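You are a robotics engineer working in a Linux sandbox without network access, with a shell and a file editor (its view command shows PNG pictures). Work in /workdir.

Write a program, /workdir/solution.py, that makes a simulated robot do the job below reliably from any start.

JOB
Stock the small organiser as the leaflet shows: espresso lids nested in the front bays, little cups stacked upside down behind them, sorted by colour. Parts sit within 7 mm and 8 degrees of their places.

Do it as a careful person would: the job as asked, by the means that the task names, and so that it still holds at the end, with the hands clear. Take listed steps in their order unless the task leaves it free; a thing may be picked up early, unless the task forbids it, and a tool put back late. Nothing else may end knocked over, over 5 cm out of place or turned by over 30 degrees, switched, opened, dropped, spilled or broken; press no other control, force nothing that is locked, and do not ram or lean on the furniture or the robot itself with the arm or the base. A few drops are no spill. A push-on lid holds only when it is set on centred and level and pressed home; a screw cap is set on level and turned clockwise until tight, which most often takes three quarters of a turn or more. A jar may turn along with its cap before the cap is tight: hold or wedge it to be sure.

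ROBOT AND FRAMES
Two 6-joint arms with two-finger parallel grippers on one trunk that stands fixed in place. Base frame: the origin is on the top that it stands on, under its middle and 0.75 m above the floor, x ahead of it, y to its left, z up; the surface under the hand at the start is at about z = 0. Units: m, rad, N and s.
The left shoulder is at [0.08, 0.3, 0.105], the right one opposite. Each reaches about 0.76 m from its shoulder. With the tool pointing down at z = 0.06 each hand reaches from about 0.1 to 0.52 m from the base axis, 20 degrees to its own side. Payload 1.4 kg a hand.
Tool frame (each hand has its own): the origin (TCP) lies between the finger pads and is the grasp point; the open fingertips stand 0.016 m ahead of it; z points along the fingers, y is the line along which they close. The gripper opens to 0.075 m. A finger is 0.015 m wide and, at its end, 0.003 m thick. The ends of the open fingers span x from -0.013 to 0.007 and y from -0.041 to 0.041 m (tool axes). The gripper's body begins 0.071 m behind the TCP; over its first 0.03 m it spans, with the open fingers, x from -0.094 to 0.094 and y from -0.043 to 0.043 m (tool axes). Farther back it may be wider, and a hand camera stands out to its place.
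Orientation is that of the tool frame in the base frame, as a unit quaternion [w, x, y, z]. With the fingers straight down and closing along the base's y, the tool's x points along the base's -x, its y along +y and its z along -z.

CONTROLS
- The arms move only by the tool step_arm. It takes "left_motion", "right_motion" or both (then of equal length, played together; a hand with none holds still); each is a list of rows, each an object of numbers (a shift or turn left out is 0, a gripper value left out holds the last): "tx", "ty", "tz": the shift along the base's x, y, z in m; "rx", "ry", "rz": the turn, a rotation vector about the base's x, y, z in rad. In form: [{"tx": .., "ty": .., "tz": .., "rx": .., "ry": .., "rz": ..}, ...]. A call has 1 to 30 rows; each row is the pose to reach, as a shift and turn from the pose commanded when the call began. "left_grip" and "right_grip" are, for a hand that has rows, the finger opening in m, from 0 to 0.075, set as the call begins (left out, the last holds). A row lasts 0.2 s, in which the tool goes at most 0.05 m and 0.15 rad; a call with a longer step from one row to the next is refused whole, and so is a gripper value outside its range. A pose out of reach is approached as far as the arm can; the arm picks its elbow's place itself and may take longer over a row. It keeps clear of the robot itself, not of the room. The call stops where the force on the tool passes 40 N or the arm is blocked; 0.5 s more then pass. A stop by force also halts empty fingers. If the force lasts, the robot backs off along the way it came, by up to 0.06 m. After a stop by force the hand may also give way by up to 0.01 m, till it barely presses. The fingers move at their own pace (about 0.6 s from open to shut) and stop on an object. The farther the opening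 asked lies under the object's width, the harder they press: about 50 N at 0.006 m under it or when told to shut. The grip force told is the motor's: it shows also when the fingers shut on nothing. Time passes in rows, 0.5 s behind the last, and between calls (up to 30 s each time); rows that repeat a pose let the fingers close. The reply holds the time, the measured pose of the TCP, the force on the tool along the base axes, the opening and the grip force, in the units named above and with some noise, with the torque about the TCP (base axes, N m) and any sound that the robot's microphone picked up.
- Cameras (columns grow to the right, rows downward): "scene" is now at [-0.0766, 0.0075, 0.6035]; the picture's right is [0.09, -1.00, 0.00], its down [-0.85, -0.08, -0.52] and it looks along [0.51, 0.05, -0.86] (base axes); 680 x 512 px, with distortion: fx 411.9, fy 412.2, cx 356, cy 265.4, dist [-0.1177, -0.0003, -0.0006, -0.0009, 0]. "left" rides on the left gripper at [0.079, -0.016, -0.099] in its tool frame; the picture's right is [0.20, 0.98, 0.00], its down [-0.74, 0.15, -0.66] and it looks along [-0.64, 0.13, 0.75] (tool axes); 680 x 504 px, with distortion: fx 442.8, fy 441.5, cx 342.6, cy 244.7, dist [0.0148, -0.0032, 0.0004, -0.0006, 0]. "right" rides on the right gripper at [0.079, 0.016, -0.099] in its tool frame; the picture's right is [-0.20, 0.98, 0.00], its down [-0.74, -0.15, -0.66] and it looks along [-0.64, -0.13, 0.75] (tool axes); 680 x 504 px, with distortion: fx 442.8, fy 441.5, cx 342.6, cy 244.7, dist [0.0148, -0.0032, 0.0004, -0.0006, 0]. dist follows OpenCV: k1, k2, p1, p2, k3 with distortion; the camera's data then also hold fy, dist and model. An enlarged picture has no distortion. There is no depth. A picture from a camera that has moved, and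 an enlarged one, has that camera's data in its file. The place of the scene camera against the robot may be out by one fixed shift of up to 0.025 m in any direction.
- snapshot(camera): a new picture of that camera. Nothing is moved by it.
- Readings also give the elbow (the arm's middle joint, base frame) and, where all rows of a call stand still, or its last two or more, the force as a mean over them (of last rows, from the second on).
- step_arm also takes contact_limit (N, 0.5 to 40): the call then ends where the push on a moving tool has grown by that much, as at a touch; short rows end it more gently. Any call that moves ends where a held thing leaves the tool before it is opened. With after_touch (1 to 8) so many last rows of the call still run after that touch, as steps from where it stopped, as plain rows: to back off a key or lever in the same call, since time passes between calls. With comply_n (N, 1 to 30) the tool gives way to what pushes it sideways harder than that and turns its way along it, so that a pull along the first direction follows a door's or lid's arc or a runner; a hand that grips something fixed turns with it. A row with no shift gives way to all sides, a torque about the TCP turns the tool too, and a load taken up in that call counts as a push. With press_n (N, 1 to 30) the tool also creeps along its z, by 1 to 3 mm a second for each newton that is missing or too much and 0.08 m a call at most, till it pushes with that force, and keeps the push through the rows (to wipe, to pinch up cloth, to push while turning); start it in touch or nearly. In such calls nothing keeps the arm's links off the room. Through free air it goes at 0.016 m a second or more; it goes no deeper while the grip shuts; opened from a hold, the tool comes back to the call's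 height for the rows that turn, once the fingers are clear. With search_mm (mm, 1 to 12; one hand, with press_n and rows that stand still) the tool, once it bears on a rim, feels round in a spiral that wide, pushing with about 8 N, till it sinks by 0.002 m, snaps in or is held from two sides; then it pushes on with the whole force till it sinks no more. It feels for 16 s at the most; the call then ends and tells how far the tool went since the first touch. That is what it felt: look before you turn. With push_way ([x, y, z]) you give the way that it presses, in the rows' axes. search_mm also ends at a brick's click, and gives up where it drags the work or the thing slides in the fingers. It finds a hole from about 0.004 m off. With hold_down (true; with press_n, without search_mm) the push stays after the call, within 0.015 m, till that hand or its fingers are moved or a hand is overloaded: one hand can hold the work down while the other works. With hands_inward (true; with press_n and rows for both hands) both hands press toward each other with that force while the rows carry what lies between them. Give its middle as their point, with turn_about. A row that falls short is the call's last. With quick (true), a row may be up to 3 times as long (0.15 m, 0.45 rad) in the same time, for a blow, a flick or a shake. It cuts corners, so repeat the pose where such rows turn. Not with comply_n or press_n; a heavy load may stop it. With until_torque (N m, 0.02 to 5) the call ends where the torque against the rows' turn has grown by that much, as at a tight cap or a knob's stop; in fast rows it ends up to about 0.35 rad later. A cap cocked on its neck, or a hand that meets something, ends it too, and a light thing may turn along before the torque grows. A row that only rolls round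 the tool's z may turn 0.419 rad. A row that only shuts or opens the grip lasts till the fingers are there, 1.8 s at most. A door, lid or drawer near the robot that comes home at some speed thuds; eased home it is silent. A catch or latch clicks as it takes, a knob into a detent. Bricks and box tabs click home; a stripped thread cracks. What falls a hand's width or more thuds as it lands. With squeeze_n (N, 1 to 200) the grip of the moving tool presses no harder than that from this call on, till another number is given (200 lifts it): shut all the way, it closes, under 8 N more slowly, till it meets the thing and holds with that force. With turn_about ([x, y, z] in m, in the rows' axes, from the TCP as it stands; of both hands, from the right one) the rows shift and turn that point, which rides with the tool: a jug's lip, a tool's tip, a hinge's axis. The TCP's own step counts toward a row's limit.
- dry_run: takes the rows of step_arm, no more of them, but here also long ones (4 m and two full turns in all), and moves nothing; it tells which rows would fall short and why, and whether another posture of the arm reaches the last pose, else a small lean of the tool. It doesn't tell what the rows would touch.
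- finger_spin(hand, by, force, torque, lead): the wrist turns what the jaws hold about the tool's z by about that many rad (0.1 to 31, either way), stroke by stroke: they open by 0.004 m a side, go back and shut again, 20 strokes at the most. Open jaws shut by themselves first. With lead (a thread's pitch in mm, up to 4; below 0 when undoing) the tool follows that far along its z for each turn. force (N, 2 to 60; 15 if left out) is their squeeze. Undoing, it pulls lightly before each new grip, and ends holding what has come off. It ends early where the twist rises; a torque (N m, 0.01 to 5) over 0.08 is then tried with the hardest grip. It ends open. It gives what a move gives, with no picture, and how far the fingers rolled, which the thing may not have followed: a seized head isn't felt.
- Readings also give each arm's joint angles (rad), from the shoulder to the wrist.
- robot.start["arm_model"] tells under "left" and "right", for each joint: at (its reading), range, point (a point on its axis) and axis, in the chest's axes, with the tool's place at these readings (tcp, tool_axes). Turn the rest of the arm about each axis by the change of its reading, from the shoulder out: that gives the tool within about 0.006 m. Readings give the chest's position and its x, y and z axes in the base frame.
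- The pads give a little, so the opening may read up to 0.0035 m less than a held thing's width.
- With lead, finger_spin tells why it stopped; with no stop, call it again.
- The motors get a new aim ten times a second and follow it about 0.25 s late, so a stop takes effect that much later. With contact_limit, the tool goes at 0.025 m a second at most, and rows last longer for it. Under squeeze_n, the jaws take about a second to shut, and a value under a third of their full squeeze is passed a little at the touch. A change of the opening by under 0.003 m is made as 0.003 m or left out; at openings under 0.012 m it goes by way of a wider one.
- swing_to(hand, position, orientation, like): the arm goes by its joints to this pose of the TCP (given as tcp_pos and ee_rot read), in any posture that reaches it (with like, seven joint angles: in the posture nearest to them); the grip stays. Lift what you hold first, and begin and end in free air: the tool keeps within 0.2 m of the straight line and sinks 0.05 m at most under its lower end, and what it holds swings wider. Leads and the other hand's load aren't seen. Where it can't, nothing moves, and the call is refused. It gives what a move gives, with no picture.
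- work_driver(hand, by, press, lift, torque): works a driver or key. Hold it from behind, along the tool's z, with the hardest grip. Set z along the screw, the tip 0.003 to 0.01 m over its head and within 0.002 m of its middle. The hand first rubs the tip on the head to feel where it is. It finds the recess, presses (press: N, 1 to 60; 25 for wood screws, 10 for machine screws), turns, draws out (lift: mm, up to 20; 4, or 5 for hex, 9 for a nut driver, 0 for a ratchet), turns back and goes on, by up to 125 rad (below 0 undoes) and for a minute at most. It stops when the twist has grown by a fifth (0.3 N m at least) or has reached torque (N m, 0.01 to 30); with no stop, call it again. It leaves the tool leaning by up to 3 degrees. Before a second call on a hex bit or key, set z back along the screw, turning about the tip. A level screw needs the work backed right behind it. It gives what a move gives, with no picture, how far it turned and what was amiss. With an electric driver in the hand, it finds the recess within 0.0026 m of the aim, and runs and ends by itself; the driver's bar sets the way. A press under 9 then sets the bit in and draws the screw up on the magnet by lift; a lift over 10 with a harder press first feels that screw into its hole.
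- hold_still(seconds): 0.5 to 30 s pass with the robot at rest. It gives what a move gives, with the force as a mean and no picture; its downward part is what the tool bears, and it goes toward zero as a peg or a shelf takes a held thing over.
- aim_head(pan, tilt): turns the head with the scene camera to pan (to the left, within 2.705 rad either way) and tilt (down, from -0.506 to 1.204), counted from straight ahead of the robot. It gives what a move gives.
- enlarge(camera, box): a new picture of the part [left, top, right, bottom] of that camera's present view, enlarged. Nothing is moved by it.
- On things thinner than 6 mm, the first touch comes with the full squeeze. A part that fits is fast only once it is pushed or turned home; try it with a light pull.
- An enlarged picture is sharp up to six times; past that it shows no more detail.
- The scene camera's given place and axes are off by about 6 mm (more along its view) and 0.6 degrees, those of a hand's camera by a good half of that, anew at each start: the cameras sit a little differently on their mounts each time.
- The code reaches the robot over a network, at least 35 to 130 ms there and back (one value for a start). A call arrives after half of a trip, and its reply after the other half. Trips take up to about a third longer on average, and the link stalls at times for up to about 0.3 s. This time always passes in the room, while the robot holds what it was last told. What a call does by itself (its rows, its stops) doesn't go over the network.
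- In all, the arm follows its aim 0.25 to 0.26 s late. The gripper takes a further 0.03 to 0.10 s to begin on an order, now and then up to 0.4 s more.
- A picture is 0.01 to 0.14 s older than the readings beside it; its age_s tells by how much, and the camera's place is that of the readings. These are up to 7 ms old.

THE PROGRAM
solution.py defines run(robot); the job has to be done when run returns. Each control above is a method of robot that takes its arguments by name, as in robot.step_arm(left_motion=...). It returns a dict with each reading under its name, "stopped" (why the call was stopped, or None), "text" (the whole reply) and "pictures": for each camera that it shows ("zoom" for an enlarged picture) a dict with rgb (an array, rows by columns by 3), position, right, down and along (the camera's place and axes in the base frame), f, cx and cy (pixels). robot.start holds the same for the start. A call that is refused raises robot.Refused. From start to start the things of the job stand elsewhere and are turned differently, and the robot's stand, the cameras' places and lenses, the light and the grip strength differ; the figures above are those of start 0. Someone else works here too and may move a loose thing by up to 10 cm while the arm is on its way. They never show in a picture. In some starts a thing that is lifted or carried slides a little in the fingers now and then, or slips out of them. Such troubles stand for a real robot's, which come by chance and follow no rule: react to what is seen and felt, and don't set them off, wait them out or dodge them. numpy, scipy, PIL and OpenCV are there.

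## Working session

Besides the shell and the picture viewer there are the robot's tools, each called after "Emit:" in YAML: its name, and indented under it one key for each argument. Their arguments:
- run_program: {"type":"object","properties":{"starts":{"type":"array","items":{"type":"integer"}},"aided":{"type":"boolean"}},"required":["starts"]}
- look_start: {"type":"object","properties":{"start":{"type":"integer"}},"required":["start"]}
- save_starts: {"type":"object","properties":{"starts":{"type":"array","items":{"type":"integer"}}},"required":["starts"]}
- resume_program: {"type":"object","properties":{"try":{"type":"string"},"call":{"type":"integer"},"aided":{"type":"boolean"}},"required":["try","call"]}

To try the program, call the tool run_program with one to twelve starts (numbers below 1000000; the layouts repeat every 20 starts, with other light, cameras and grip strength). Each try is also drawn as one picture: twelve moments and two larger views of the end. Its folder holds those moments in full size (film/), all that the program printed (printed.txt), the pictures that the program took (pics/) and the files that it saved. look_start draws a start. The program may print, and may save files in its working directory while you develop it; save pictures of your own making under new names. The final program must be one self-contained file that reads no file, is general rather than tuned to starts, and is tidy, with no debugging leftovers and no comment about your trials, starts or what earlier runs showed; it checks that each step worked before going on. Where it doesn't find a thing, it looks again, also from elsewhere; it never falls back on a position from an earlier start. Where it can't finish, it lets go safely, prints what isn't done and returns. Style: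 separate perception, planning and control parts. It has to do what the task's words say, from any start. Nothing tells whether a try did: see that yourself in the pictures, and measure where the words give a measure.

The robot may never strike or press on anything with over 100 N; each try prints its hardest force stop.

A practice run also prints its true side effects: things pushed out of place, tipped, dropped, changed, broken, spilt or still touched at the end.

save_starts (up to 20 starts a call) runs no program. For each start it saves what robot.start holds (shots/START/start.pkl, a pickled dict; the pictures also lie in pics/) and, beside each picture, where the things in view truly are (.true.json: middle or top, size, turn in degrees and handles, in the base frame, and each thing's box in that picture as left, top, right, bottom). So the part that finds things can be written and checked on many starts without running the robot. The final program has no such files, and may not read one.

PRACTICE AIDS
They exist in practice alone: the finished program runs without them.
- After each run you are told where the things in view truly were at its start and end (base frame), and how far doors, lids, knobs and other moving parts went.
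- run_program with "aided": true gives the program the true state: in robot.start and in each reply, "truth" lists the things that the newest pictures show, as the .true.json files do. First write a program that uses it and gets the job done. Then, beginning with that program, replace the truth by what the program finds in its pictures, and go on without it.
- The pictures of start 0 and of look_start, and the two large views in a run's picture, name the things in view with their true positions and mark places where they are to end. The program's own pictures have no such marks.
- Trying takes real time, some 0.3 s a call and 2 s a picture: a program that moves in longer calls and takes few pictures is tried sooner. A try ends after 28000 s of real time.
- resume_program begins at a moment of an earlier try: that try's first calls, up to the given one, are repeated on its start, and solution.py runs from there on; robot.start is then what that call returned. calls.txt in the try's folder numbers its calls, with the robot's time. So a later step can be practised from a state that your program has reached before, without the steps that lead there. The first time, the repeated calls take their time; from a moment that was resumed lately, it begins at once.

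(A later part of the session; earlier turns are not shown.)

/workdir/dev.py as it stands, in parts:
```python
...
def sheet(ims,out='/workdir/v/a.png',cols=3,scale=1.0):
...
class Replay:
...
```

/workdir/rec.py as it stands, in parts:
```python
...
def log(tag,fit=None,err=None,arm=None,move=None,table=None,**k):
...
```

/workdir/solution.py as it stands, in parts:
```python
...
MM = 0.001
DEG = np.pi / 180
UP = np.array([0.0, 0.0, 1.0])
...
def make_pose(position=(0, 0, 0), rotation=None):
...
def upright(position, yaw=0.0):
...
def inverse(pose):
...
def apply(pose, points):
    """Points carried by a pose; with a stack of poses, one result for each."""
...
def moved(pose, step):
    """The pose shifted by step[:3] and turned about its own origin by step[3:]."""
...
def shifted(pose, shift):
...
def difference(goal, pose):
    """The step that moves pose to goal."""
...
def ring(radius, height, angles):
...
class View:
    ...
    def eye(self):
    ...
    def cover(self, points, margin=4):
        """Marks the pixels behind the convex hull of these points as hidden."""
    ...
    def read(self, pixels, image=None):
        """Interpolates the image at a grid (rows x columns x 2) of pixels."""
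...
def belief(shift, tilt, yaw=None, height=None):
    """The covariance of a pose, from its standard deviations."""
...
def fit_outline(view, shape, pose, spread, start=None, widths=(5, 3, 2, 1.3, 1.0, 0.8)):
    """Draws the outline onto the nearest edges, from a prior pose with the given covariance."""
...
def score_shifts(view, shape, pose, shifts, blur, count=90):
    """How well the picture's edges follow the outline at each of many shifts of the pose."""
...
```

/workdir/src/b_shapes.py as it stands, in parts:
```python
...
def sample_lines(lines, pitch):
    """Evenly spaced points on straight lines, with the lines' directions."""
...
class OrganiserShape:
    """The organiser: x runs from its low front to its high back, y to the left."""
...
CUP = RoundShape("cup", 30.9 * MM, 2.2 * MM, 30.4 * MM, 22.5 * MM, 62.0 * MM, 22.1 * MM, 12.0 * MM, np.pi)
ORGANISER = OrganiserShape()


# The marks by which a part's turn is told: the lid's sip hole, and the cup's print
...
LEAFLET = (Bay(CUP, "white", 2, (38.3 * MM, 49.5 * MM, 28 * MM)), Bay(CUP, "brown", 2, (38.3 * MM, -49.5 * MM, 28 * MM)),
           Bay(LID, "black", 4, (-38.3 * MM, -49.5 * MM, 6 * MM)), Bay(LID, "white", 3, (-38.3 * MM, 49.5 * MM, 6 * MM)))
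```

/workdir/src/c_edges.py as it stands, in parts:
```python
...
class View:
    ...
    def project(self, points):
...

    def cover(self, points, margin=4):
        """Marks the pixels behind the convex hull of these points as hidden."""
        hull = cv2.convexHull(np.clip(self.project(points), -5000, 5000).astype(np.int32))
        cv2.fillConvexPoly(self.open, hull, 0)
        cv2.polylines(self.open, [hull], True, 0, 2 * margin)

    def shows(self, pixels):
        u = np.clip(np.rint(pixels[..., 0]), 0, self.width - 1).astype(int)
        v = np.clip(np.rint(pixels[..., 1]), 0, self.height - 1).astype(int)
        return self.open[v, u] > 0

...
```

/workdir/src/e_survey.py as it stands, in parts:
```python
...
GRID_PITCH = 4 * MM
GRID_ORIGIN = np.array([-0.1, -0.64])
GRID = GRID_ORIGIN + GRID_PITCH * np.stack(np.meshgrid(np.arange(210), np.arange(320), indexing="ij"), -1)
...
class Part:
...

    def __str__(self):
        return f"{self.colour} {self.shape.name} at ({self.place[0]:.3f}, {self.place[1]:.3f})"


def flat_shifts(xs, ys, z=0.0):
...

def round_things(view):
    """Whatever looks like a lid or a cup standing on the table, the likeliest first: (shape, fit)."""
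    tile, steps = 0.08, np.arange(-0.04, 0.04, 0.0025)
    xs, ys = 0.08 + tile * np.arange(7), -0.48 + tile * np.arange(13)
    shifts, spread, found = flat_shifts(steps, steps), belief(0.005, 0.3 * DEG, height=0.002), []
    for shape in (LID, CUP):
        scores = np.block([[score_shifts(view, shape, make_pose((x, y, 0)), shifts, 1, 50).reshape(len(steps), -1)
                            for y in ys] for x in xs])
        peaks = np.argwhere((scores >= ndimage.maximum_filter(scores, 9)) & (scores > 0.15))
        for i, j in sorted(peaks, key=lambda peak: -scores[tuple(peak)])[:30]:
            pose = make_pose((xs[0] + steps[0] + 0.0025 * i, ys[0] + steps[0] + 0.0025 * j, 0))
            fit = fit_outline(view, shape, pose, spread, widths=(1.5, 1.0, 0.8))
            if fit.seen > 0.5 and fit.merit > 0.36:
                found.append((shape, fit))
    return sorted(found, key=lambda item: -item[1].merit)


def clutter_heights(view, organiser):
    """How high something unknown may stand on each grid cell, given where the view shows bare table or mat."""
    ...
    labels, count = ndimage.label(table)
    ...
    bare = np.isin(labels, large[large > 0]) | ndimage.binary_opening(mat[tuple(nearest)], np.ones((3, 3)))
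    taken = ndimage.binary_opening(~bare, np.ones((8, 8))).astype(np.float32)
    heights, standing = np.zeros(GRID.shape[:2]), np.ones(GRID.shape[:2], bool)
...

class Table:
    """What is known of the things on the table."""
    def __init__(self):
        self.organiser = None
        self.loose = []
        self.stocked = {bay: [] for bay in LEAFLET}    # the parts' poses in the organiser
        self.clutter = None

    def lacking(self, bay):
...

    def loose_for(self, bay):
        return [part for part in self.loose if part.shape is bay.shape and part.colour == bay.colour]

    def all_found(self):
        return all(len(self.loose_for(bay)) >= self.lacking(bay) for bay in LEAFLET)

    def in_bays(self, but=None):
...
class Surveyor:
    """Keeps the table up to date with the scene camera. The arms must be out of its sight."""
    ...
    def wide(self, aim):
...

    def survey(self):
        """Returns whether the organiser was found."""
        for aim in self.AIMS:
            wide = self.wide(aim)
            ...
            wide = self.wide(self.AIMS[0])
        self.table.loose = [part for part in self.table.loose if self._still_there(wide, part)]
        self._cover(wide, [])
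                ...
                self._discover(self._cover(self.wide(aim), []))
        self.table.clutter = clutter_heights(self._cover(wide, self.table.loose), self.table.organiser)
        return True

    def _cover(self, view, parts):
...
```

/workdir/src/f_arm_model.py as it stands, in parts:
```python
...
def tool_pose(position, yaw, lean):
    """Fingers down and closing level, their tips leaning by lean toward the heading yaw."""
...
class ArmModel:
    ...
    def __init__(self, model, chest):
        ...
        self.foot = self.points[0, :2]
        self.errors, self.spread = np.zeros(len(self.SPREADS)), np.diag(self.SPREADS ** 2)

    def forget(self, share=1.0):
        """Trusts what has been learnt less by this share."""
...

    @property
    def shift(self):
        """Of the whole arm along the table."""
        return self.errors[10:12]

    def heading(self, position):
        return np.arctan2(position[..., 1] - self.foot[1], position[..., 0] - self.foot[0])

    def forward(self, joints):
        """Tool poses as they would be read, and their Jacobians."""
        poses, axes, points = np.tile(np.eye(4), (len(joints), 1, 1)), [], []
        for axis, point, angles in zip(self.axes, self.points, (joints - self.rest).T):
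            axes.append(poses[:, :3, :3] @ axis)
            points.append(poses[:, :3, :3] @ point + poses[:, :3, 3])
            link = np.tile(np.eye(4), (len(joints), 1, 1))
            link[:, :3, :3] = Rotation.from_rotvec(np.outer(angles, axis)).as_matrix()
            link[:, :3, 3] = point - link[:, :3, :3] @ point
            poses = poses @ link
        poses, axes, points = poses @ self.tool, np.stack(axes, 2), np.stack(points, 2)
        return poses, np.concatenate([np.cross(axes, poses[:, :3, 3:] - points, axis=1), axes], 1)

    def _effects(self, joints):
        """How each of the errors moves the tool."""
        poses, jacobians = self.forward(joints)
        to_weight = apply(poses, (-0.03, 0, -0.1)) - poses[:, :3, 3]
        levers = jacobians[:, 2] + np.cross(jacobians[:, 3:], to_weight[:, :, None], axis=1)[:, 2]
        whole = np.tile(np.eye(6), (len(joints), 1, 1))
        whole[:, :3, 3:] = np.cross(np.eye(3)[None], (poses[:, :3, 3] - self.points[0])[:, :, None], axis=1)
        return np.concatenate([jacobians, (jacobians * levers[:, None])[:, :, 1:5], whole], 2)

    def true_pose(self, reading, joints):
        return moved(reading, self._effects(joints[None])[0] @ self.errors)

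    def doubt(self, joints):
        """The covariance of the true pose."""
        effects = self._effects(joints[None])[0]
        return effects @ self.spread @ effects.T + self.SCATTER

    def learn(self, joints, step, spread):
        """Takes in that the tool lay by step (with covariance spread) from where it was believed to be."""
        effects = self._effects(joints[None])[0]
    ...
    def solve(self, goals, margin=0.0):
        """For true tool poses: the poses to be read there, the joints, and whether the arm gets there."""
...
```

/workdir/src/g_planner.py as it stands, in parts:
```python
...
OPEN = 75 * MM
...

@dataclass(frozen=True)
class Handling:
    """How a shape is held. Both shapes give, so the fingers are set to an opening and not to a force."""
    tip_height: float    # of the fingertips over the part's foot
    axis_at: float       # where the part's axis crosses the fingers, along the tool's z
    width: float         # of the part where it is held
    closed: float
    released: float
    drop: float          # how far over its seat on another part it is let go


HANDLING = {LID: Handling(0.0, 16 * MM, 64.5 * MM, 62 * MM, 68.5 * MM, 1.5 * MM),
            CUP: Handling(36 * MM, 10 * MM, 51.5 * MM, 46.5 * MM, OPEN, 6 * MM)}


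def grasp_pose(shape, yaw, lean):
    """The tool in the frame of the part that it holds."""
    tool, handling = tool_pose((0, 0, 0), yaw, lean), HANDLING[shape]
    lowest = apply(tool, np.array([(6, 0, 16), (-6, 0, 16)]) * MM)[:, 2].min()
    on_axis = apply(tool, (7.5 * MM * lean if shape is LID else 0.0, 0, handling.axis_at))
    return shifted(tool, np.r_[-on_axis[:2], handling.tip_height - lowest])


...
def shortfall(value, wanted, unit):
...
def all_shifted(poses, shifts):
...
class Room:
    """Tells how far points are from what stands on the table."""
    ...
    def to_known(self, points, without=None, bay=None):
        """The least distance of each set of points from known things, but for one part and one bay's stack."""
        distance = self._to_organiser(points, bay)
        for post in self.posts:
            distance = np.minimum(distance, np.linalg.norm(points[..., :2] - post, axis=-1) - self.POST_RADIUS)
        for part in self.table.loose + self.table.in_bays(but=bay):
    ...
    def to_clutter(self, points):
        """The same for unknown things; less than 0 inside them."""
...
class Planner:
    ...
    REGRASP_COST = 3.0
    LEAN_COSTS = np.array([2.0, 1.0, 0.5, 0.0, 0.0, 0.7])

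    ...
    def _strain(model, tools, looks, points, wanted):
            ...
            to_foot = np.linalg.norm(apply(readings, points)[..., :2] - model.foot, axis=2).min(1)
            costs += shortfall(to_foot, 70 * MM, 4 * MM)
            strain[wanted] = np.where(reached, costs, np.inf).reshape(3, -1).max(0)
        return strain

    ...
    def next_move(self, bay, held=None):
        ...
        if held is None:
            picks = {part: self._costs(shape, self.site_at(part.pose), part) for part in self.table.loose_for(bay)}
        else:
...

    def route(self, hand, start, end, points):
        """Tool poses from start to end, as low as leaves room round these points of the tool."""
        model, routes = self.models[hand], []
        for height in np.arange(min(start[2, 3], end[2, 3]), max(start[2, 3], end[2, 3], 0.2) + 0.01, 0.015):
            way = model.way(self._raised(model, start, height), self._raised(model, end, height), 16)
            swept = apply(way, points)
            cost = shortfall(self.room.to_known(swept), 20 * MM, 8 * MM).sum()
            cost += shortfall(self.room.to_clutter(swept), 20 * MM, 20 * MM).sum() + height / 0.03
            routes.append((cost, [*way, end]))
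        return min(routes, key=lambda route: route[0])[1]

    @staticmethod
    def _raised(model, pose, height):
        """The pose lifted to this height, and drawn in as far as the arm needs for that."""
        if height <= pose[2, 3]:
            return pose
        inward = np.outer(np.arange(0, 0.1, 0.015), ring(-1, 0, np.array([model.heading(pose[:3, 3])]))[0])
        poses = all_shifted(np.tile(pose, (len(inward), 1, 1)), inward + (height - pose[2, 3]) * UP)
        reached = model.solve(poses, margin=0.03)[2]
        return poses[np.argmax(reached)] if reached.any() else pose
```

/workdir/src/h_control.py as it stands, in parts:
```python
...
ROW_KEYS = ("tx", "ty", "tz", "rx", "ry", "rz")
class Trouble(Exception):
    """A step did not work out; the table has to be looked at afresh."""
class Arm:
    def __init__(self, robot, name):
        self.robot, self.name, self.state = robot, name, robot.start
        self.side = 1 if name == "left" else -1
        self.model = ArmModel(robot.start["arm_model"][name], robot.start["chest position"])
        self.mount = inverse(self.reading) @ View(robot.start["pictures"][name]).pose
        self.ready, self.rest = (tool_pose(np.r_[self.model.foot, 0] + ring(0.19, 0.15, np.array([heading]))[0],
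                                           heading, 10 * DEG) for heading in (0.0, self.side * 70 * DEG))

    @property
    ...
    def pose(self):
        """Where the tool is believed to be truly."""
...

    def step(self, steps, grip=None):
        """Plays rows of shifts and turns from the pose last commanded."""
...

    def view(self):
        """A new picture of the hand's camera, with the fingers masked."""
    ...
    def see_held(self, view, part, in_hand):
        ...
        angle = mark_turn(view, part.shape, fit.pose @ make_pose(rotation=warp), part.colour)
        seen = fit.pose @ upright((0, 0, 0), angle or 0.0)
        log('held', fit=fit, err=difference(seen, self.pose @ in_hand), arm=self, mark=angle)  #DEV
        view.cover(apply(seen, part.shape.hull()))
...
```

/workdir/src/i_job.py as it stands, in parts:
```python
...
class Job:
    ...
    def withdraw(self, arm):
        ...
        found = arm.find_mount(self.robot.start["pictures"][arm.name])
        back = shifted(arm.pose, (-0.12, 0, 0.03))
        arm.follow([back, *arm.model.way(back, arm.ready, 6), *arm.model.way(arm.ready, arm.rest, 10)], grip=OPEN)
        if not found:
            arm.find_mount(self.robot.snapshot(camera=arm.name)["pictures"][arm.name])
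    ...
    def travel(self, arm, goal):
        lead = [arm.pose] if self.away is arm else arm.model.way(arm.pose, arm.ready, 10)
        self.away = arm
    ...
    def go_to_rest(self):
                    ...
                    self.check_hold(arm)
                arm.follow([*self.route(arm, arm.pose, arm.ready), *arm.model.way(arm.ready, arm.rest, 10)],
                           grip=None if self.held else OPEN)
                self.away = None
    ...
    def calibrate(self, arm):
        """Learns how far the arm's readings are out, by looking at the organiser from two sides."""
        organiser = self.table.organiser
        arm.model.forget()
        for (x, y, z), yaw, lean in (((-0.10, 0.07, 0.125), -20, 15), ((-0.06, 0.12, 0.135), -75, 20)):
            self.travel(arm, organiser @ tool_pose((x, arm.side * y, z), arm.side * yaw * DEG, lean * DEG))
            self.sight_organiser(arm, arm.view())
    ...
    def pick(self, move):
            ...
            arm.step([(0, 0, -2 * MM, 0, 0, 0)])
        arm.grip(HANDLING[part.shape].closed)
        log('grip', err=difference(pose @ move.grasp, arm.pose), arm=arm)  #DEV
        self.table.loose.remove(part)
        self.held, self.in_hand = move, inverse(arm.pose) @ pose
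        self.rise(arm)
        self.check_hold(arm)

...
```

View /workdir/v/a.png

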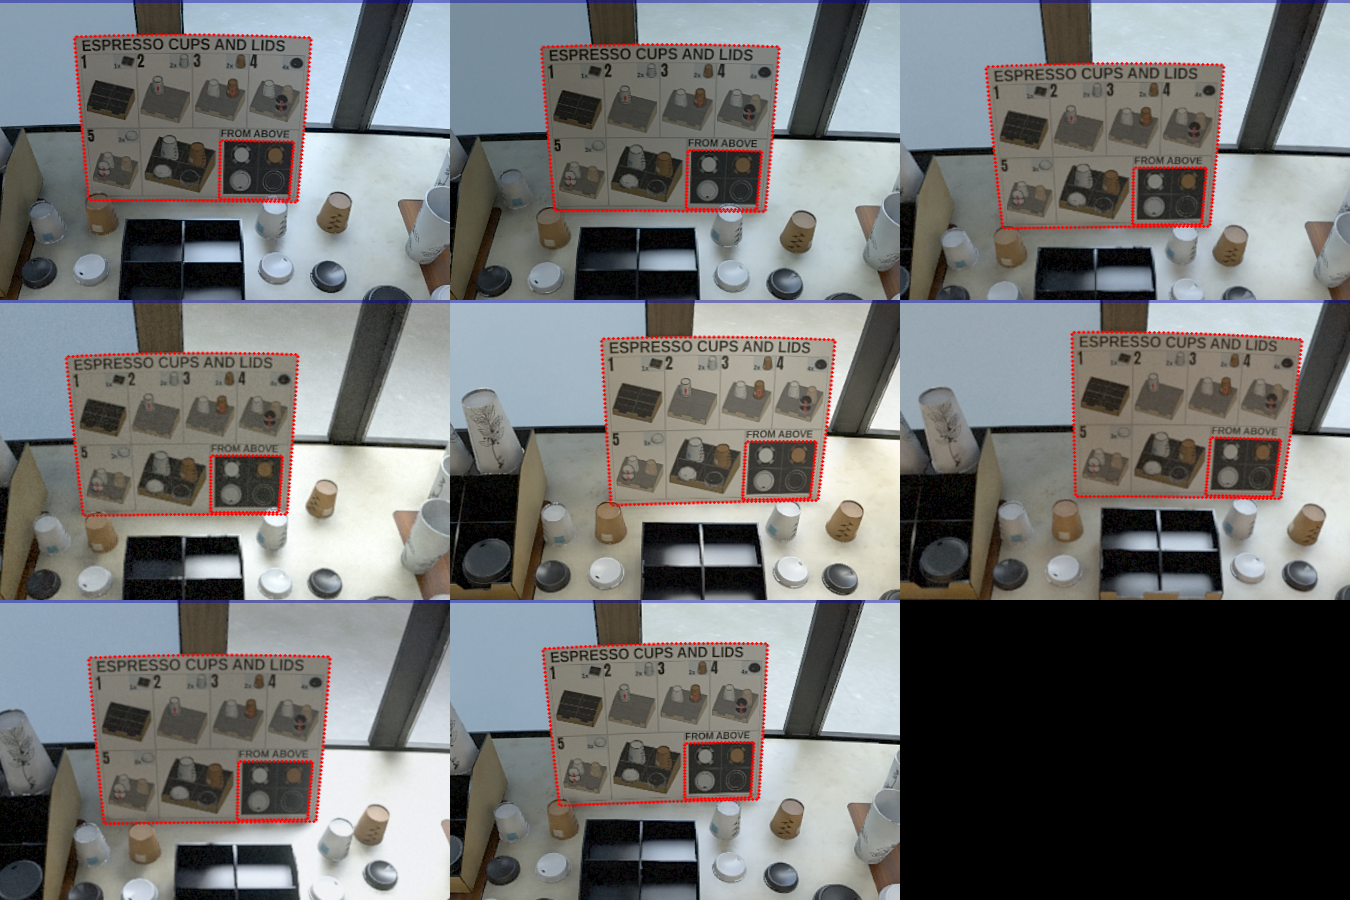

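```bash
cd /workdir; python - <<'E'
import re
def sub(f,a,b,n=1):
    s=open(f).read(); assert a in s,(f,a); open(f,'w').write(s.replace(a,b,n))
# --- board
sub('src/b_shapes.py','''@dataclass(frozen=True)
class FingersShape:''','''@dataclass(frozen=True)
class BoardShape:
    """The board with the leaflet on it, which leans back along x."""
    half_width: float = 211 * MM
    length: float = 305 * MM
    lean: float = 30 * DEG
    plan_view: tuple = (-194 * MM, -53 * MM, 4 * MM, 119 * MM)    # the leaflet's dark square

    def _corners(self, right, left, low, high):
        return np.array([(up * np.sin(self.lean), y, up * np.cos(self.lean))
                         for y, up in ((right, low), (left, low), (left, high), (right, high))])

    def outline(self, eye):
        frames = self.hull(), self._corners(*self.plan_view)
        return sample_lines([line for frame in frames for line in zip(frame, np.roll(frame, 1, 0))], 7 * MM)

    def hull(self):
        return self._corners(-self.half_width, self.half_width, 0, self.length)


@dataclass(frozen=True)
class FingersShape:''')
sub('src/b_shapes.py','ORGANISER = OrganiserShape()\n','ORGANISER = OrganiserShape()\nBOARD = BoardShape()\n')
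sub('src/e_survey.py','''def round_things(view):''','''def find_board(view):
    """The pose of the leaflet's board, or None."""
    shifts = flat_shifts(np.arange(0.38, 0.68, 0.004), np.arange(-0.25, 0.25, 0.004))
    place = shifts[score_shifts(view, BOARD, np.eye(4), shifts, 2.5).argmax()]
    fit = fit_outline(view, BOARD, make_pose(place), belief(0.01, 0.3 * DEG, yaw=3 * DEG, height=1 * MM))
    return fit.pose if fit.merit > 0.4 else None


def round_things(view):''')
sub('src/e_survey.py','''        self.organiser = None
        self.loose = []
''','''        self.organiser = None
        self.board = None
        self.loose = []
        self.carried = []
''')
sub('src/e_survey.py','''    def loose_for(self, bay):
        return [part for part in self.loose if part.shape is bay.shape and part.colour == bay.colour]

    def all_found(self):
        return all(len(self.loose_for(bay)) >= self.lacking(bay) for bay in LEAFLET)
''','''    def all_found(self):
        return all(len(bay.own(self.loose + self.carried)) >= self.lacking(bay) for bay in LEAFLET)
''')
sub('src/b_shapes.py','''    def __str__(self):
        return f"{self.colour} {self.shape.name}s"''','''    def own(self, parts):
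        return [part for part in parts if part.shape is self.shape and part.colour == self.colour]

    def __str__(self):
        return f"{self.colour} {self.shape.name}s"''')
sub('src/e_survey.py','''        self.table.loose = [part for part''','''        if self.table.board is None:
            self.table.board = find_board(wide)
        self.table.loose = [part for part''')
sub('src/e_survey.py','''        self.table.clutter = clutter_heights(self._cover(wide, self.table.loose), self.table.organiser)
''','''        if self.table.board is not None:
            wide.cover(apply(self.table.board, BOARD.hull()))
        self.table.clutter = clutter_heights(self._cover(wide, self.table.loose), self.table.organiser)
''')
sub('src/g_planner.py','self.table.loose_for(bay)','bay.own(self.table.loose)')
sub('src/g_planner.py','''        for post in self.posts:
''','''        if self.table.board is not None:
            x, y, z = np.moveaxis(apply(inverse(self.table.board), points), -1, 0)
            distance = np.minimum(distance, np.maximum(np.abs(y) - BOARD.half_width,
                                                       z * np.sin(BOARD.lean) - x * np.cos(BOARD.lean)))
        for post in self.posts:
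''')
# --- planner
sub('src/g_planner.py','CUP: Handling(36 * MM, 10 * MM, 51.5 * MM, 46.5 * MM, OPEN, 6 * MM)','CUP: Handling(36 * MM, 10 * MM, 51.5 * MM, 44.5 * MM, OPEN, 0.0)')
sub('src/g_planner.py','0.0, 0.0, 0.7])','0.0, 0.2, 1.2])')
sub('src/g_planner.py','''            costs += shortfall(to_foot, 70 * MM, 4 * MM)
''','''            costs += shortfall(to_foot, 70 * MM, 4 * MM)
            costs += shortfall(0.42, np.linalg.norm(readings[:, :2, 3] - model.foot, axis=1), 0.08)
''')
s=open('src/g_planner.py').read(); i=s.index('    def route(self')
s=s[:i]+'''    def route(self, hand, start, end, points):
        """Tool poses from start straight to end, as low as leaves room round these points of the tool."""
        model, routes = self.models[hand], []
        for height in np.arange(min(start[2, 3], end[2, 3]), max(start[2, 3], end[2, 3], 0.2) + 0.01, 0.015):
            way = model.way(self._raised(model, start, height), self._raised(model, end, height), 16)
            way[:, :3, 3] = np.linspace(way[0, :3, 3], way[-1, :3, 3], len(way))
            swept = apply(way, points)
            cost = shortfall(self.room.to_known(swept), 20 * MM, 8 * MM).sum()
            cost += shortfall(self.room.to_clutter(swept), 20 * MM, 20 * MM).sum() + height / 0.03
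            routes.append((cost, [*way, end]))
        return min(routes, key=lambda route: route[0])[1]

    @staticmethod
    def _raised(model, pose, height):
        """The pose lifted to this height, and drawn back toward the arm's gate as far as the arm needs for that."""
        if height <= pose[2, 3]:
            return pose
        back = np.outer(np.linspace(0, 0.3, 7), (model.gate[:3, 3] - pose[:3, 3]) * (1, 1, 0))
        poses = all_shifted(np.tile(pose, (len(back), 1, 1)), back + (height - pose[2, 3]) * UP)
        reached = model.solve(poses, margin=0.03)[2]
        return poses[np.argmax(reached)] if reached.any() else pose


'''
open('src/g_planner.py','w').write(s)
sub('src/f_arm_model.py','''        self.errors, self.spread = np.zeros(len(self.SPREADS)), np.diag(self.SPREADS ** 2)
''','''        self.side = np.sign(self.foot[1])
        self.errors, self.spread = np.zeros(len(self.SPREADS)), np.diag(self.SPREADS ** 2)
        # The arm is parked out of the scene camera's sight, and comes to the work by way of its gate.
        self.gate, self.parking = (tool_pose(np.r_[self.foot, 0] + ring(0.19, 0.15, np.array([heading]))[0],
                                             heading, 10 * DEG) for heading in self.side * np.array([-45, 70]) * DEG)
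''')
# --- control
sub('src/h_control.py','''        self.side = 1 if name == "left" else -1
''','')
sub('src/h_control.py','''        self.ready, self.rest = (tool_pose(np.r_[self.model.foot, 0] + ring(0.19, 0.15, np.array([heading]))[0],
                                           heading, 10 * DEG) for heading in (0.0, self.side * 70 * DEG))
''','')
s=open('src/h_control.py').read(); i=s.index('    def step(self'); j=s.index('    def view(self')
s=s[:i]+'''    @property
    def feels_part(self):
        return self.state[f"{self.name}_grip_force"] > 1.0

    def step(self, steps, grip=None):
        """Plays rows of shifts and turns from the pose last commanded; tells whether they all ran."""
        options = {f"{self.name}_motion": [dict(zip(ROW_KEYS, map(float, step))) for step in steps]}
        if grip is not None:
            options[f"{self.name}_grip"] = float(grip)
        try:
            self.state = self.robot.step_arm(**options)
        except self.robot.Refused as refusal:
            raise Trouble(f"the {self.name} arm refused a move: {refusal}")
        stop = self.state["stopped"]
        if stop or "out of reach" in self.state["text"]: log('STOP', stop=stop, arm=self)  #DEV
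        # A part that gives in the grip may be told as gone while the fingers still bear on it.
        if stop and not ("left the tool" in stop and (self.feels_part or not np.any(steps))):
            raise Trouble(f"the {self.name} arm stopped: {stop}")
        return not stop and "out of reach" not in self.state["text"]

    def grip(self, opening):
        if not self.step([np.zeros(6)], opening):
            self.step([np.zeros(6)])

    def follow(self, goals, pace=0.03, grip=None):
        """Moves through these true poses, pace metres a row. A goal that is just out of reach is passed by."""
        goals = list(self.model.solve(np.array(goals))[0])
        for _ in range(4):
            if self._play(goals, pace, grip):
                return
            apart = [np.linalg.norm(difference(goal, self.reading) * (1, 1, 1, 0.1, 0.1, 0.1)) for goal in goals]
            goals = goals[min(int(np.argmin(apart)) + 1, len(goals) - 1):]
            if apart[-1] < 6 * MM:
                return
        raise Trouble(f"the {self.name} arm does not get to where it should")

    def _play(self, readings, pace, grip):
        corners = [self.reading, *readings]
        steps = np.array([difference(b, a) for a, b in zip(corners, corners[1:])])
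        lengths = np.maximum(np.linalg.norm(steps[:, :3], axis=1) / pace, np.linalg.norm(steps[:, 3:], axis=1) / 0.14)
        marks = np.r_[0, np.cumsum(lengths + 1e-9)]
        places = np.interp(np.linspace(0, marks[-1], int(marks[-1]) + 2), marks, np.arange(len(marks)))
        legs = np.minimum(places.astype(int), len(steps) - 1)
        rows = [moved(corners[leg], (place - leg) * steps[leg]) for leg, place in zip(legs, places)]
        return all(self.step([difference(row, rows[first]) for row in rows[first + 1:first + 21]], grip)
                   for first in range(0, len(rows) - 1, 20))

    def near(self, goal, within):
        step = difference(goal, self.pose)
        return np.linalg.norm(step[:3]) < within and np.linalg.norm(step[3:]) < 0.6 * DEG * within / MM

    def settle(self, goal, within=2 * MM):
        """Works off what the soft joints leave of the way to goal."""
        for _ in range(2):
            if self.near(goal, within):
                return
            self.follow([goal])
        if not self.near(goal, within + 6 * MM):
            raise Trouble(f"the {self.name} arm does not get to where it should")

    def descend(self, goal):
        """Goes down to goal ever more slowly, so that each leg works off the lag of the one before."""
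        for above, pace in ((20 * MM, 0.012), (8 * MM, 0.008), (0.0, 0.004)):
            stage = shifted(goal, above * UP)
            if self.pose[2, 3] > stage[2, 3] + 0.5 * above:
                self.follow([stage], pace)
                log('down', err=difference(goal, self.pose), arm=self)  #DEV
                lacking = stage[:3, 3] - self.pose[:3, 3]
                if np.linalg.norm(np.minimum(lacking, (np.inf, np.inf, 0))) > 8 * MM:
                    raise Trouble(f"something is in the {self.name} hand's way")
        if self.pose[2, 3] > goal[2, 3] + 2 * MM:
            self.follow([goal])
            log('down+', err=difference(goal, self.pose), arm=self)  #DEV

'''+s[j:]
open('src/h_control.py','w').write(s)
sub('src/h_control.py','''        seen = fit.pose @ upright((0, 0, 0), angle or 0.0)
''','''        seen = fit.pose @ upright((0, 0, 0), angle if angle and abs(angle) < 25 * DEG else 0.0)
''')
# --- job
sub('src/i_job.py','''        back = shifted(arm.pose, (-0.12, 0, 0.03))
        arm.follow([back, *arm.model.way(back, arm.ready, 6), *arm.model.way(arm.ready, arm.rest, 10)], grip=OPEN)
''','''        model = arm.model
        arm.follow([*model.way(arm.pose, model.gate, 8), *model.way(model.gate, model.parking, 12)], grip=OPEN)
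''')
sub('src/i_job.py','arm.model.way(arm.pose, arm.ready, 10)','arm.model.way(arm.pose, arm.model.gate, 12)')
sub('src/i_job.py','''                arm.follow([*self.route(arm, arm.pose, arm.ready), *arm.model.way(arm.ready, arm.rest, 10)],
''','''                gate = arm.model.gate
                arm.follow([*self.route(arm, arm.pose, gate), *arm.model.way(gate, arm.model.parking, 12)],
''')
sub('src/i_job.py','''        organiser = self.table.organiser
        arm.model.forget()''','''        organiser, side = self.table.organiser, arm.model.side
        arm.model.forget()''')
sub('src/i_job.py','(x, arm.side * y, z), arm.side * yaw','(x, side * y, z), side * yaw')
sub('src/i_job.py','''    def survey(self):
''','''    def survey(self):
        self.table.carried = [self.held.part] if self.held else []
''')
sub('src/i_job.py','''        arm.grip(HANDLING[part.shape].closed)
        log('grip', err=difference(pose @ move.grasp, arm.pose), arm=arm)  #DEV
''','''        arm.grip(HANDLING[part.shape].closed)
        log('grip', err=difference(pose @ move.grasp, arm.pose), arm=arm)  #DEV
        if not arm.feels_part:
            arm.grip(OPEN)
            raise Trouble(f"the fingers missed the {part}")
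''')
E
cat > build.sh <<'E'
#!/bin/bash
# dev build (default) or final build
cd /workdir
if [ "$1" = final ]; then cat src/*.py | grep -v '#DEV$' | sed -e :a -e '/^\n*$/{$d;N;ba' -e '}' > solution.py; else cat src/*.py rec.py $2 > solution.py; fi
python -m py_compile solution.py && wc -l solution.py
E
chmod +x build.sh; ./build.sh; timeout 500 python t6.py 12 13 2>&1 | cut -c1-170
```

```text
1647 solution.py
runs/008_start12
  white cup at (0.431, -0.133)   right lean 24 yaw   29 ->   56 BAY         cost   3.9 | known  23   3 clut  14  36 true 136 131 | z 141 rt  19 136 | 6.4s
  white cup at (0.418, 0.294)    left  lean 31 yaw   70 -> -150 (134,  -97) cost  33.6 | known  18  30 clut -21  14 true  18  72 | z 153 rt  25  14 | 5.0s
  white cup at (0.130, -0.100)   left  lean 17 yaw  -75 ->  -79 BAY         cost   0.4 | known  17  10 clut  18  63 true 270 255 | z 165 rt  17 128 | 1.2s
  brown cup at (0.422, 0.197)    left  lean 17 yaw   35 ->   11 BAY         cost   3.5 | known   5   6 clut  32  16 true  67  95 | z 183 rt  22  91 | 1.7s
  brown cup at (0.513, -0.244)   right lean 17 yaw  -49 ->   81 BAY         cost   1.0 | known  13  10 clut  28  52 true 107 115 | z 165 rt  15 107 | 1.0s
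  black lid at (0.227, 0.199)    left  lean 24 yaw  -71 ->    1 BAY         cost  18.1 | known  21   1 clut  32   3 true  46  51 | z 132 rt  21 102 | 3.2s
  black lid at (0.322, -0.220)   right lean 17 yaw   -6 ->   15 (128, -101) cost  20.5 | known  15  25 clut  16  17 true  82 102 | z  72 rt  30  82 | 11.5s
  black lid at (0.130, -0.100)   right lean 10 yaw  125 ->    1 BAY         cost  16.7 | known  33   1 clut  20   8 true 221 187 | z 192 rt  21 215 | 2.3s
  black lid at (0.209, -0.159)   right lean 17 yaw  -20 ->  -15 (348, -239) cost  17.9 | known  27  34 clut  32  16 true 174 209 | z  42 rt  15  57 | 6.9s
  black lid at (0.350, -0.240)   right lean 10 yaw   60 ->    1 BAY         cost  13.6 | known  36   2 clut  22   8 true  21  24 | z 102 rt  21  39 | 2.0s
  black lid at (0.318, 0.293)    left  lean 31 yaw   62 ->  -15 (205, -159) cost  34.0 | known   7  34 clut  -8  29 true  13  63 | z 132 rt  17  28 | 7.0s
  black lid at (0.210, -0.160)   right lean 10 yaw  145 ->   16 BAY         cost  13.7 | known  28   2 clut  29   8 true 122  92 | z 147 rt  21 122 | 1.1s
  white lid at (0.324, 0.199)    left  lean 24 yaw  -40 ->    1 BAY         cost  19.6 | known  10   1 clut  19   2 true  32  46 | z 117 rt  21  76 | 2.3s
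  white lid at (0.322, -0.128)   right lean 24 yaw   36 ->   15 (286, -161) cost  21.2 | known   8  33 clut  18  35 true 166 150 | z  42 rt  12 152 | 12.5s
  white lid at (0.290, -0.160)   right lean 10 yaw  105 ->    1 BAY         cost  17.3 | known  37   1 clut  20   8 true  92  57 | z 102 rt  17  92 | 2.6s
  white lid at (0.202, 0.306)    left  lean 10 yaw  101 -> -150 (131,  -99) cost  20.4 | known  31  44 clut  16  15 true  14  39 | z  57 rt  18  23 | 7.2s
  white lid at (0.130, -0.100)   right lean 10 yaw  140 ->    1 BAY         cost  14.4 | known  40   2 clut  14   8 true 216 182 | z  87 rt  21 191 | 1.1s
runs/008_start13
  white cup at (0.450, -0.126)   right lean 17 yaw  -25 ->  105 (131,  -83) cost   4.2 | known  32  30 clut  21  47 true 173 186 | z 153 rt  30 173 | 7.0s
  white cup at (0.130, -0.080)   left  lean 17 yaw -100 ->  -25 BAY         cost   0.7 | known  36   7 clut  37  47 true 280 238 | z 141 rt  18 150 | 2.7s
  white cup at (0.555, 0.294)    left  lean 31 yaw   65 ->  -35 (126,   83) cost  38.6 | known  10  31 clut -22  16 true   7  62 | z 168 rt  31  42 | 6.4s
  white cup at (0.130, 0.080)    left  lean 17 yaw -100 ->  -50 BAY         cost   0.3 | known  33  10 clut  35  52 true 134 114 | z 165 rt  17 139 | 1.4s
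  brown cup at (0.432, -0.257)   right lean 17 yaw  -59 ->   35 BAY         cost   1.3 | known  48   7 clut  16  45 true  34  79 | z 141 rt  20  57 | 1.9s
  brown cup at (0.446, 0.199)    left  lean 17 yaw  -16 ->  -40 BAY         cost   2.5 | known  15  12 clut  29  15 true  69  67 | z 183 rt  22  88 | 1.5s
  black lid at (0.226, -0.148)   left  lean 17 yaw  -58 ->  -35 (128,   81) cost  17.4 | known  32  39 clut  39  22 true 197 240 | z  42 rt  11 192 | 23.8s
  black lid at (0.130, 0.080)    right lean 24 yaw   95 ->   20 BAY         cost  13.3 | known  32  -0 clut  24  10 true 205 255 | z  87 rt  16 205 | 3.1s
  black lid at (0.250, 0.203)    left  lean 10 yaw  -70 ->   -0 BAY         cost  16.1 | known  18   1 clut  13  10 true  47  72 | z  87 rt  21  95 | 2.4s
  black lid at (0.333, -0.217)   right lean 17 yaw  -45 ->  100 (130,  -83) cost  14.5 | known  19  32 clut  17  33 true  75 115 | z  87 rt  32  75 | 7.5s
  black lid at (0.130, -0.080)   left  lean 24 yaw -100 ->   -5 BAY         cost  10.9 | known  33   1 clut  35   9 true 273 223 | z  87 rt  20 253 | 1.8s
  black lid at (0.343, 0.295)    left  lean 31 yaw   77 ->  -65 (148,    4) cost  30.1 | known   2  31 clut  -7  18 true  25  81 | z  87 rt  21  15 | 8.4s
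  black lid at (0.150, 0.000)    right lean 17 yaw   90 ->   25 BAY         cost   7.7 | known  40   1 clut  13  14 true 276 261 | z  87 rt  18 270 | 1.6s
  white lid at (0.348, 0.201)    left  lean 17 yaw   -6 -> -100 (130,   83) cost  20.9 | known   5  33 clut  26  35 true  73  74 | z 102 rt  23  79 | 14.2s
  white lid at (0.130, 0.080)    left  lean 17 yaw -135 ->   -0 BAY         cost  16.2 | known  36   1 clut  31  -1 true 138 108 | z  87 rt  20 127 | 2.8s
  white lid at (0.348, -0.126)   right lean 24 yaw   30 ->  100 (131,  -84) cost  19.6 | known   6  39 clut  16  30 true 166 157 | z  87 rt  21 166 | 7.2s
  white lid at (0.130, -0.080)   left  lean 17 yaw -160 ->   -0 BAY         cost  15.0 | known  35   1 clut  27  -1 true 304 293 | z  87 rt  19 189 | 2.4s
  white lid at (0.229, 0.304)    left  lean 17 yaw   65 -> -100 (130,   83) cost  25.9 | known  43  33 clut  -5  35 true  31  73 | z  72 rt -12  35 | 7.2s
  white lid at (0.130, 0.080)    left  lean 10 yaw -135 ->   -0 BAY         cost  12.8 | known  26   2 clut  19  10 true 146 121 | z  87 rt  15 133 | 1.6s
```

```bash
cd /workdir; cat > ed.py <<'E'
def sub(f,a,b,n=1):
    f='/workdir/src/'+f if '/' not in f else f
    s=open(f).read(); assert a in s,(f,a); open(f,'w').write(s.replace(a,b,n))
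def between(f,a,b,new):
    f='/workdir/src/'+f if '/' not in f else f
    s=open(f).read(); i=s.index(a); j=s.index(b,i+1) if b else len(s); open(f,'w').write(s[:i]+new+s[j:])
E
python - <<'E'
from ed import *
between('c_edges.py','    def cover(self','    def shows','''    def silhouette(self, points, margin):
        """A mask of the pixels behind the convex hull of these points."""
        hull = cv2.convexHull(np.clip(self.project(points), -5000, 5000).astype(np.int32))
        mask = cv2.fillConvexPoly(np.zeros_like(self.open), hull, 1)
        return cv2.polylines(mask, [hull], True, 1, 2 * margin) > 0

    def cover(self, points, margin=4):
        self.open[self.silhouette(points, margin)] = 0

''')
sub('e_survey.py','''    taken = ndimage.binary_opening(~bare''','''    bare |= view.silhouette(apply(organiser, ORGANISER.hull()), 3)
    taken = ndimage.binary_opening(~bare''')
E
cat > t11.py <<'E'
from dev import *
ims=[]
for d in sys.argv[1:]:
    rec=pickle.load(open('runs/'+d+'/log.pkl','rb'))
    r=Replay.__new__(Replay); r.rec=rec; r.start=rec[0][2]
    r.k=[k for k,e in enumerate(rec) if e[0]=='aim_head'][0]-1
    t=Table(); s=Surveyor(r,t); k0=r.k; s.survey()
    room=Room(t,[])
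    H=np.zeros(t.clutter.shape)
    for l in range(1,30): H[room.field[l]<0]=l*0.01
    im=cv2.applyColorMap(np.uint8(np.clip(H/0.2,0,1)*255),cv2.COLORMAP_JET)[...,::-1].copy()
    im=cv2.resize(im[::-1,::-1],None,fx=2,fy=2,interpolation=cv2.INTER_NEAREST)
    def px(p): return (int((GRID.shape[1]-1-(p[1]-GRID_ORIGIN[1])/GRID_PITCH)*2),int((GRID.shape[0]-1-(p[0]-GRID_ORIGIN[0])/GRID_PITCH)*2))
    for p in t.loose: cv2.circle(im,px(p.place),16,(255,255,255),1)
    T=json.load(open(glob.glob('/workdir/shots/%d/**/*scene*.true.json'%(int(d.split('start')[1])%20),recursive=True)[0]))['things']
    lid=[x for x in T if x['name']=='cup lid' and x['centre'][1]>0.2][0]['centre']
    cv2.rectangle(im,px((lid[0]-0.046,lid[1]-0.047)),px((lid[0]+0.134,lid[1]+0.2)),(255,255,255),1)
    for sh,po in((ORGANISER,t.organiser),(BOARD,t.board)): cv2.polylines(im,[cv2.convexHull(np.array([px(p) for p in apply(po,sh.hull())]))],True,(255,255,255))
    ims.append(im)
sheet(ims,cols=2,scale=0.85)
E
python t11.py 010_start0 010_start13 010_start1 008_start12 008_start2 008_start4
```

```text
(no output)
```

View /workdir/v/a.png

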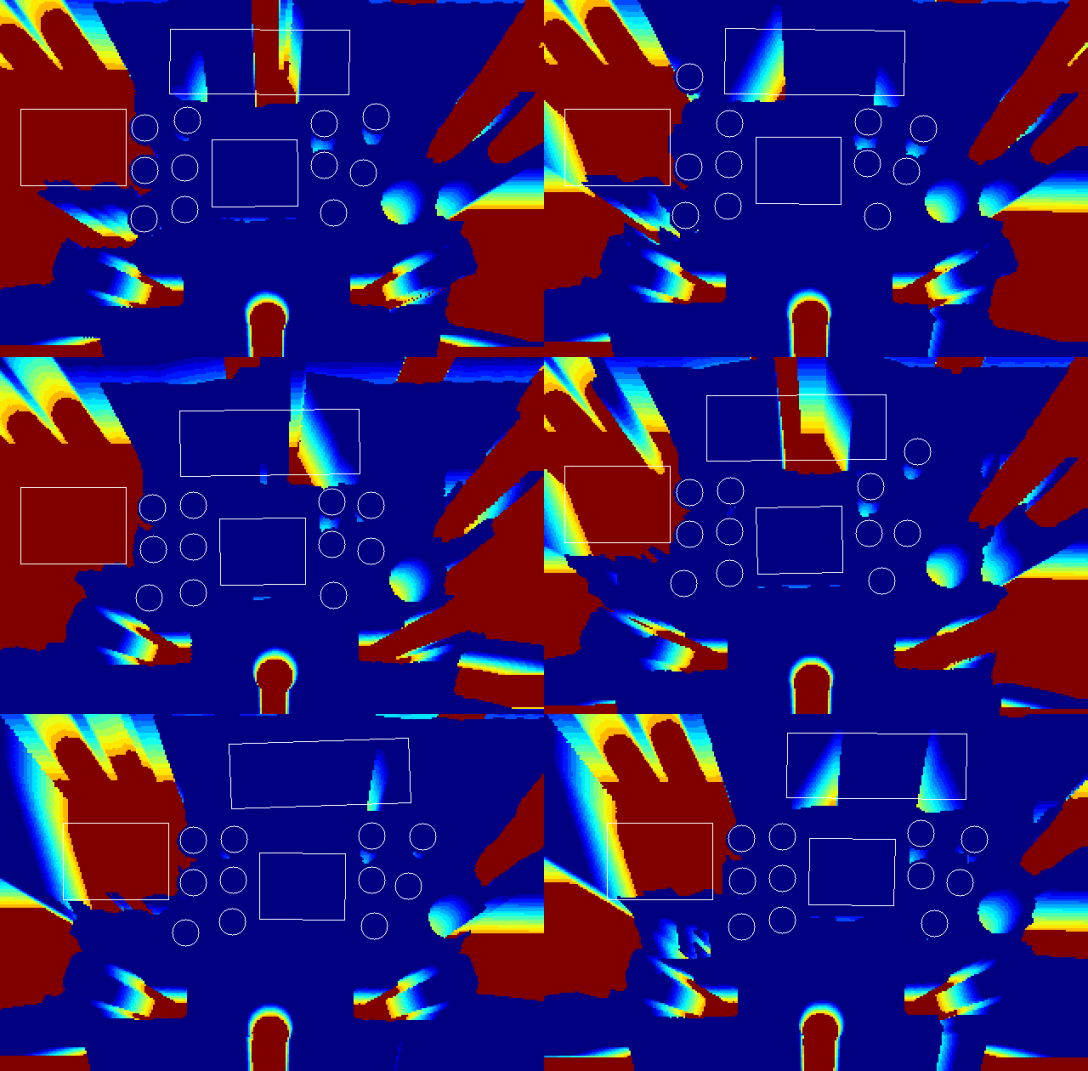

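```bash
cd /workdir; python - <<'E'
from ed import *
sub('e_survey.py','def clutter_heights(view, organiser):','def clutter_heights(view, organiser, board):')
sub('e_survey.py','''    bare |= view.silhouette(apply(organiser, ORGANISER.hull()), 3)
''','''    for pose, shape in ((organiser, ORGANISER), (board, BOARD)):
        if pose is not None:
            bare |= view.silhouette(apply(pose, shape.hull()), 5)
''')
sub('e_survey.py','''        if self.table.board is not None:
            wide.cover(apply(self.table.board, BOARD.hull()))
        self.table.clutter = clutter_heights(self._cover(wide, self.table.loose), self.table.organiser)
''','''        self._cover(wide, self.table.loose)
        self.table.clutter = clutter_heights(wide, self.table.organiser, self.table.board)
''')
E
./build.sh; python t11.py 010_start0
```

```text
1652 solution.py
```

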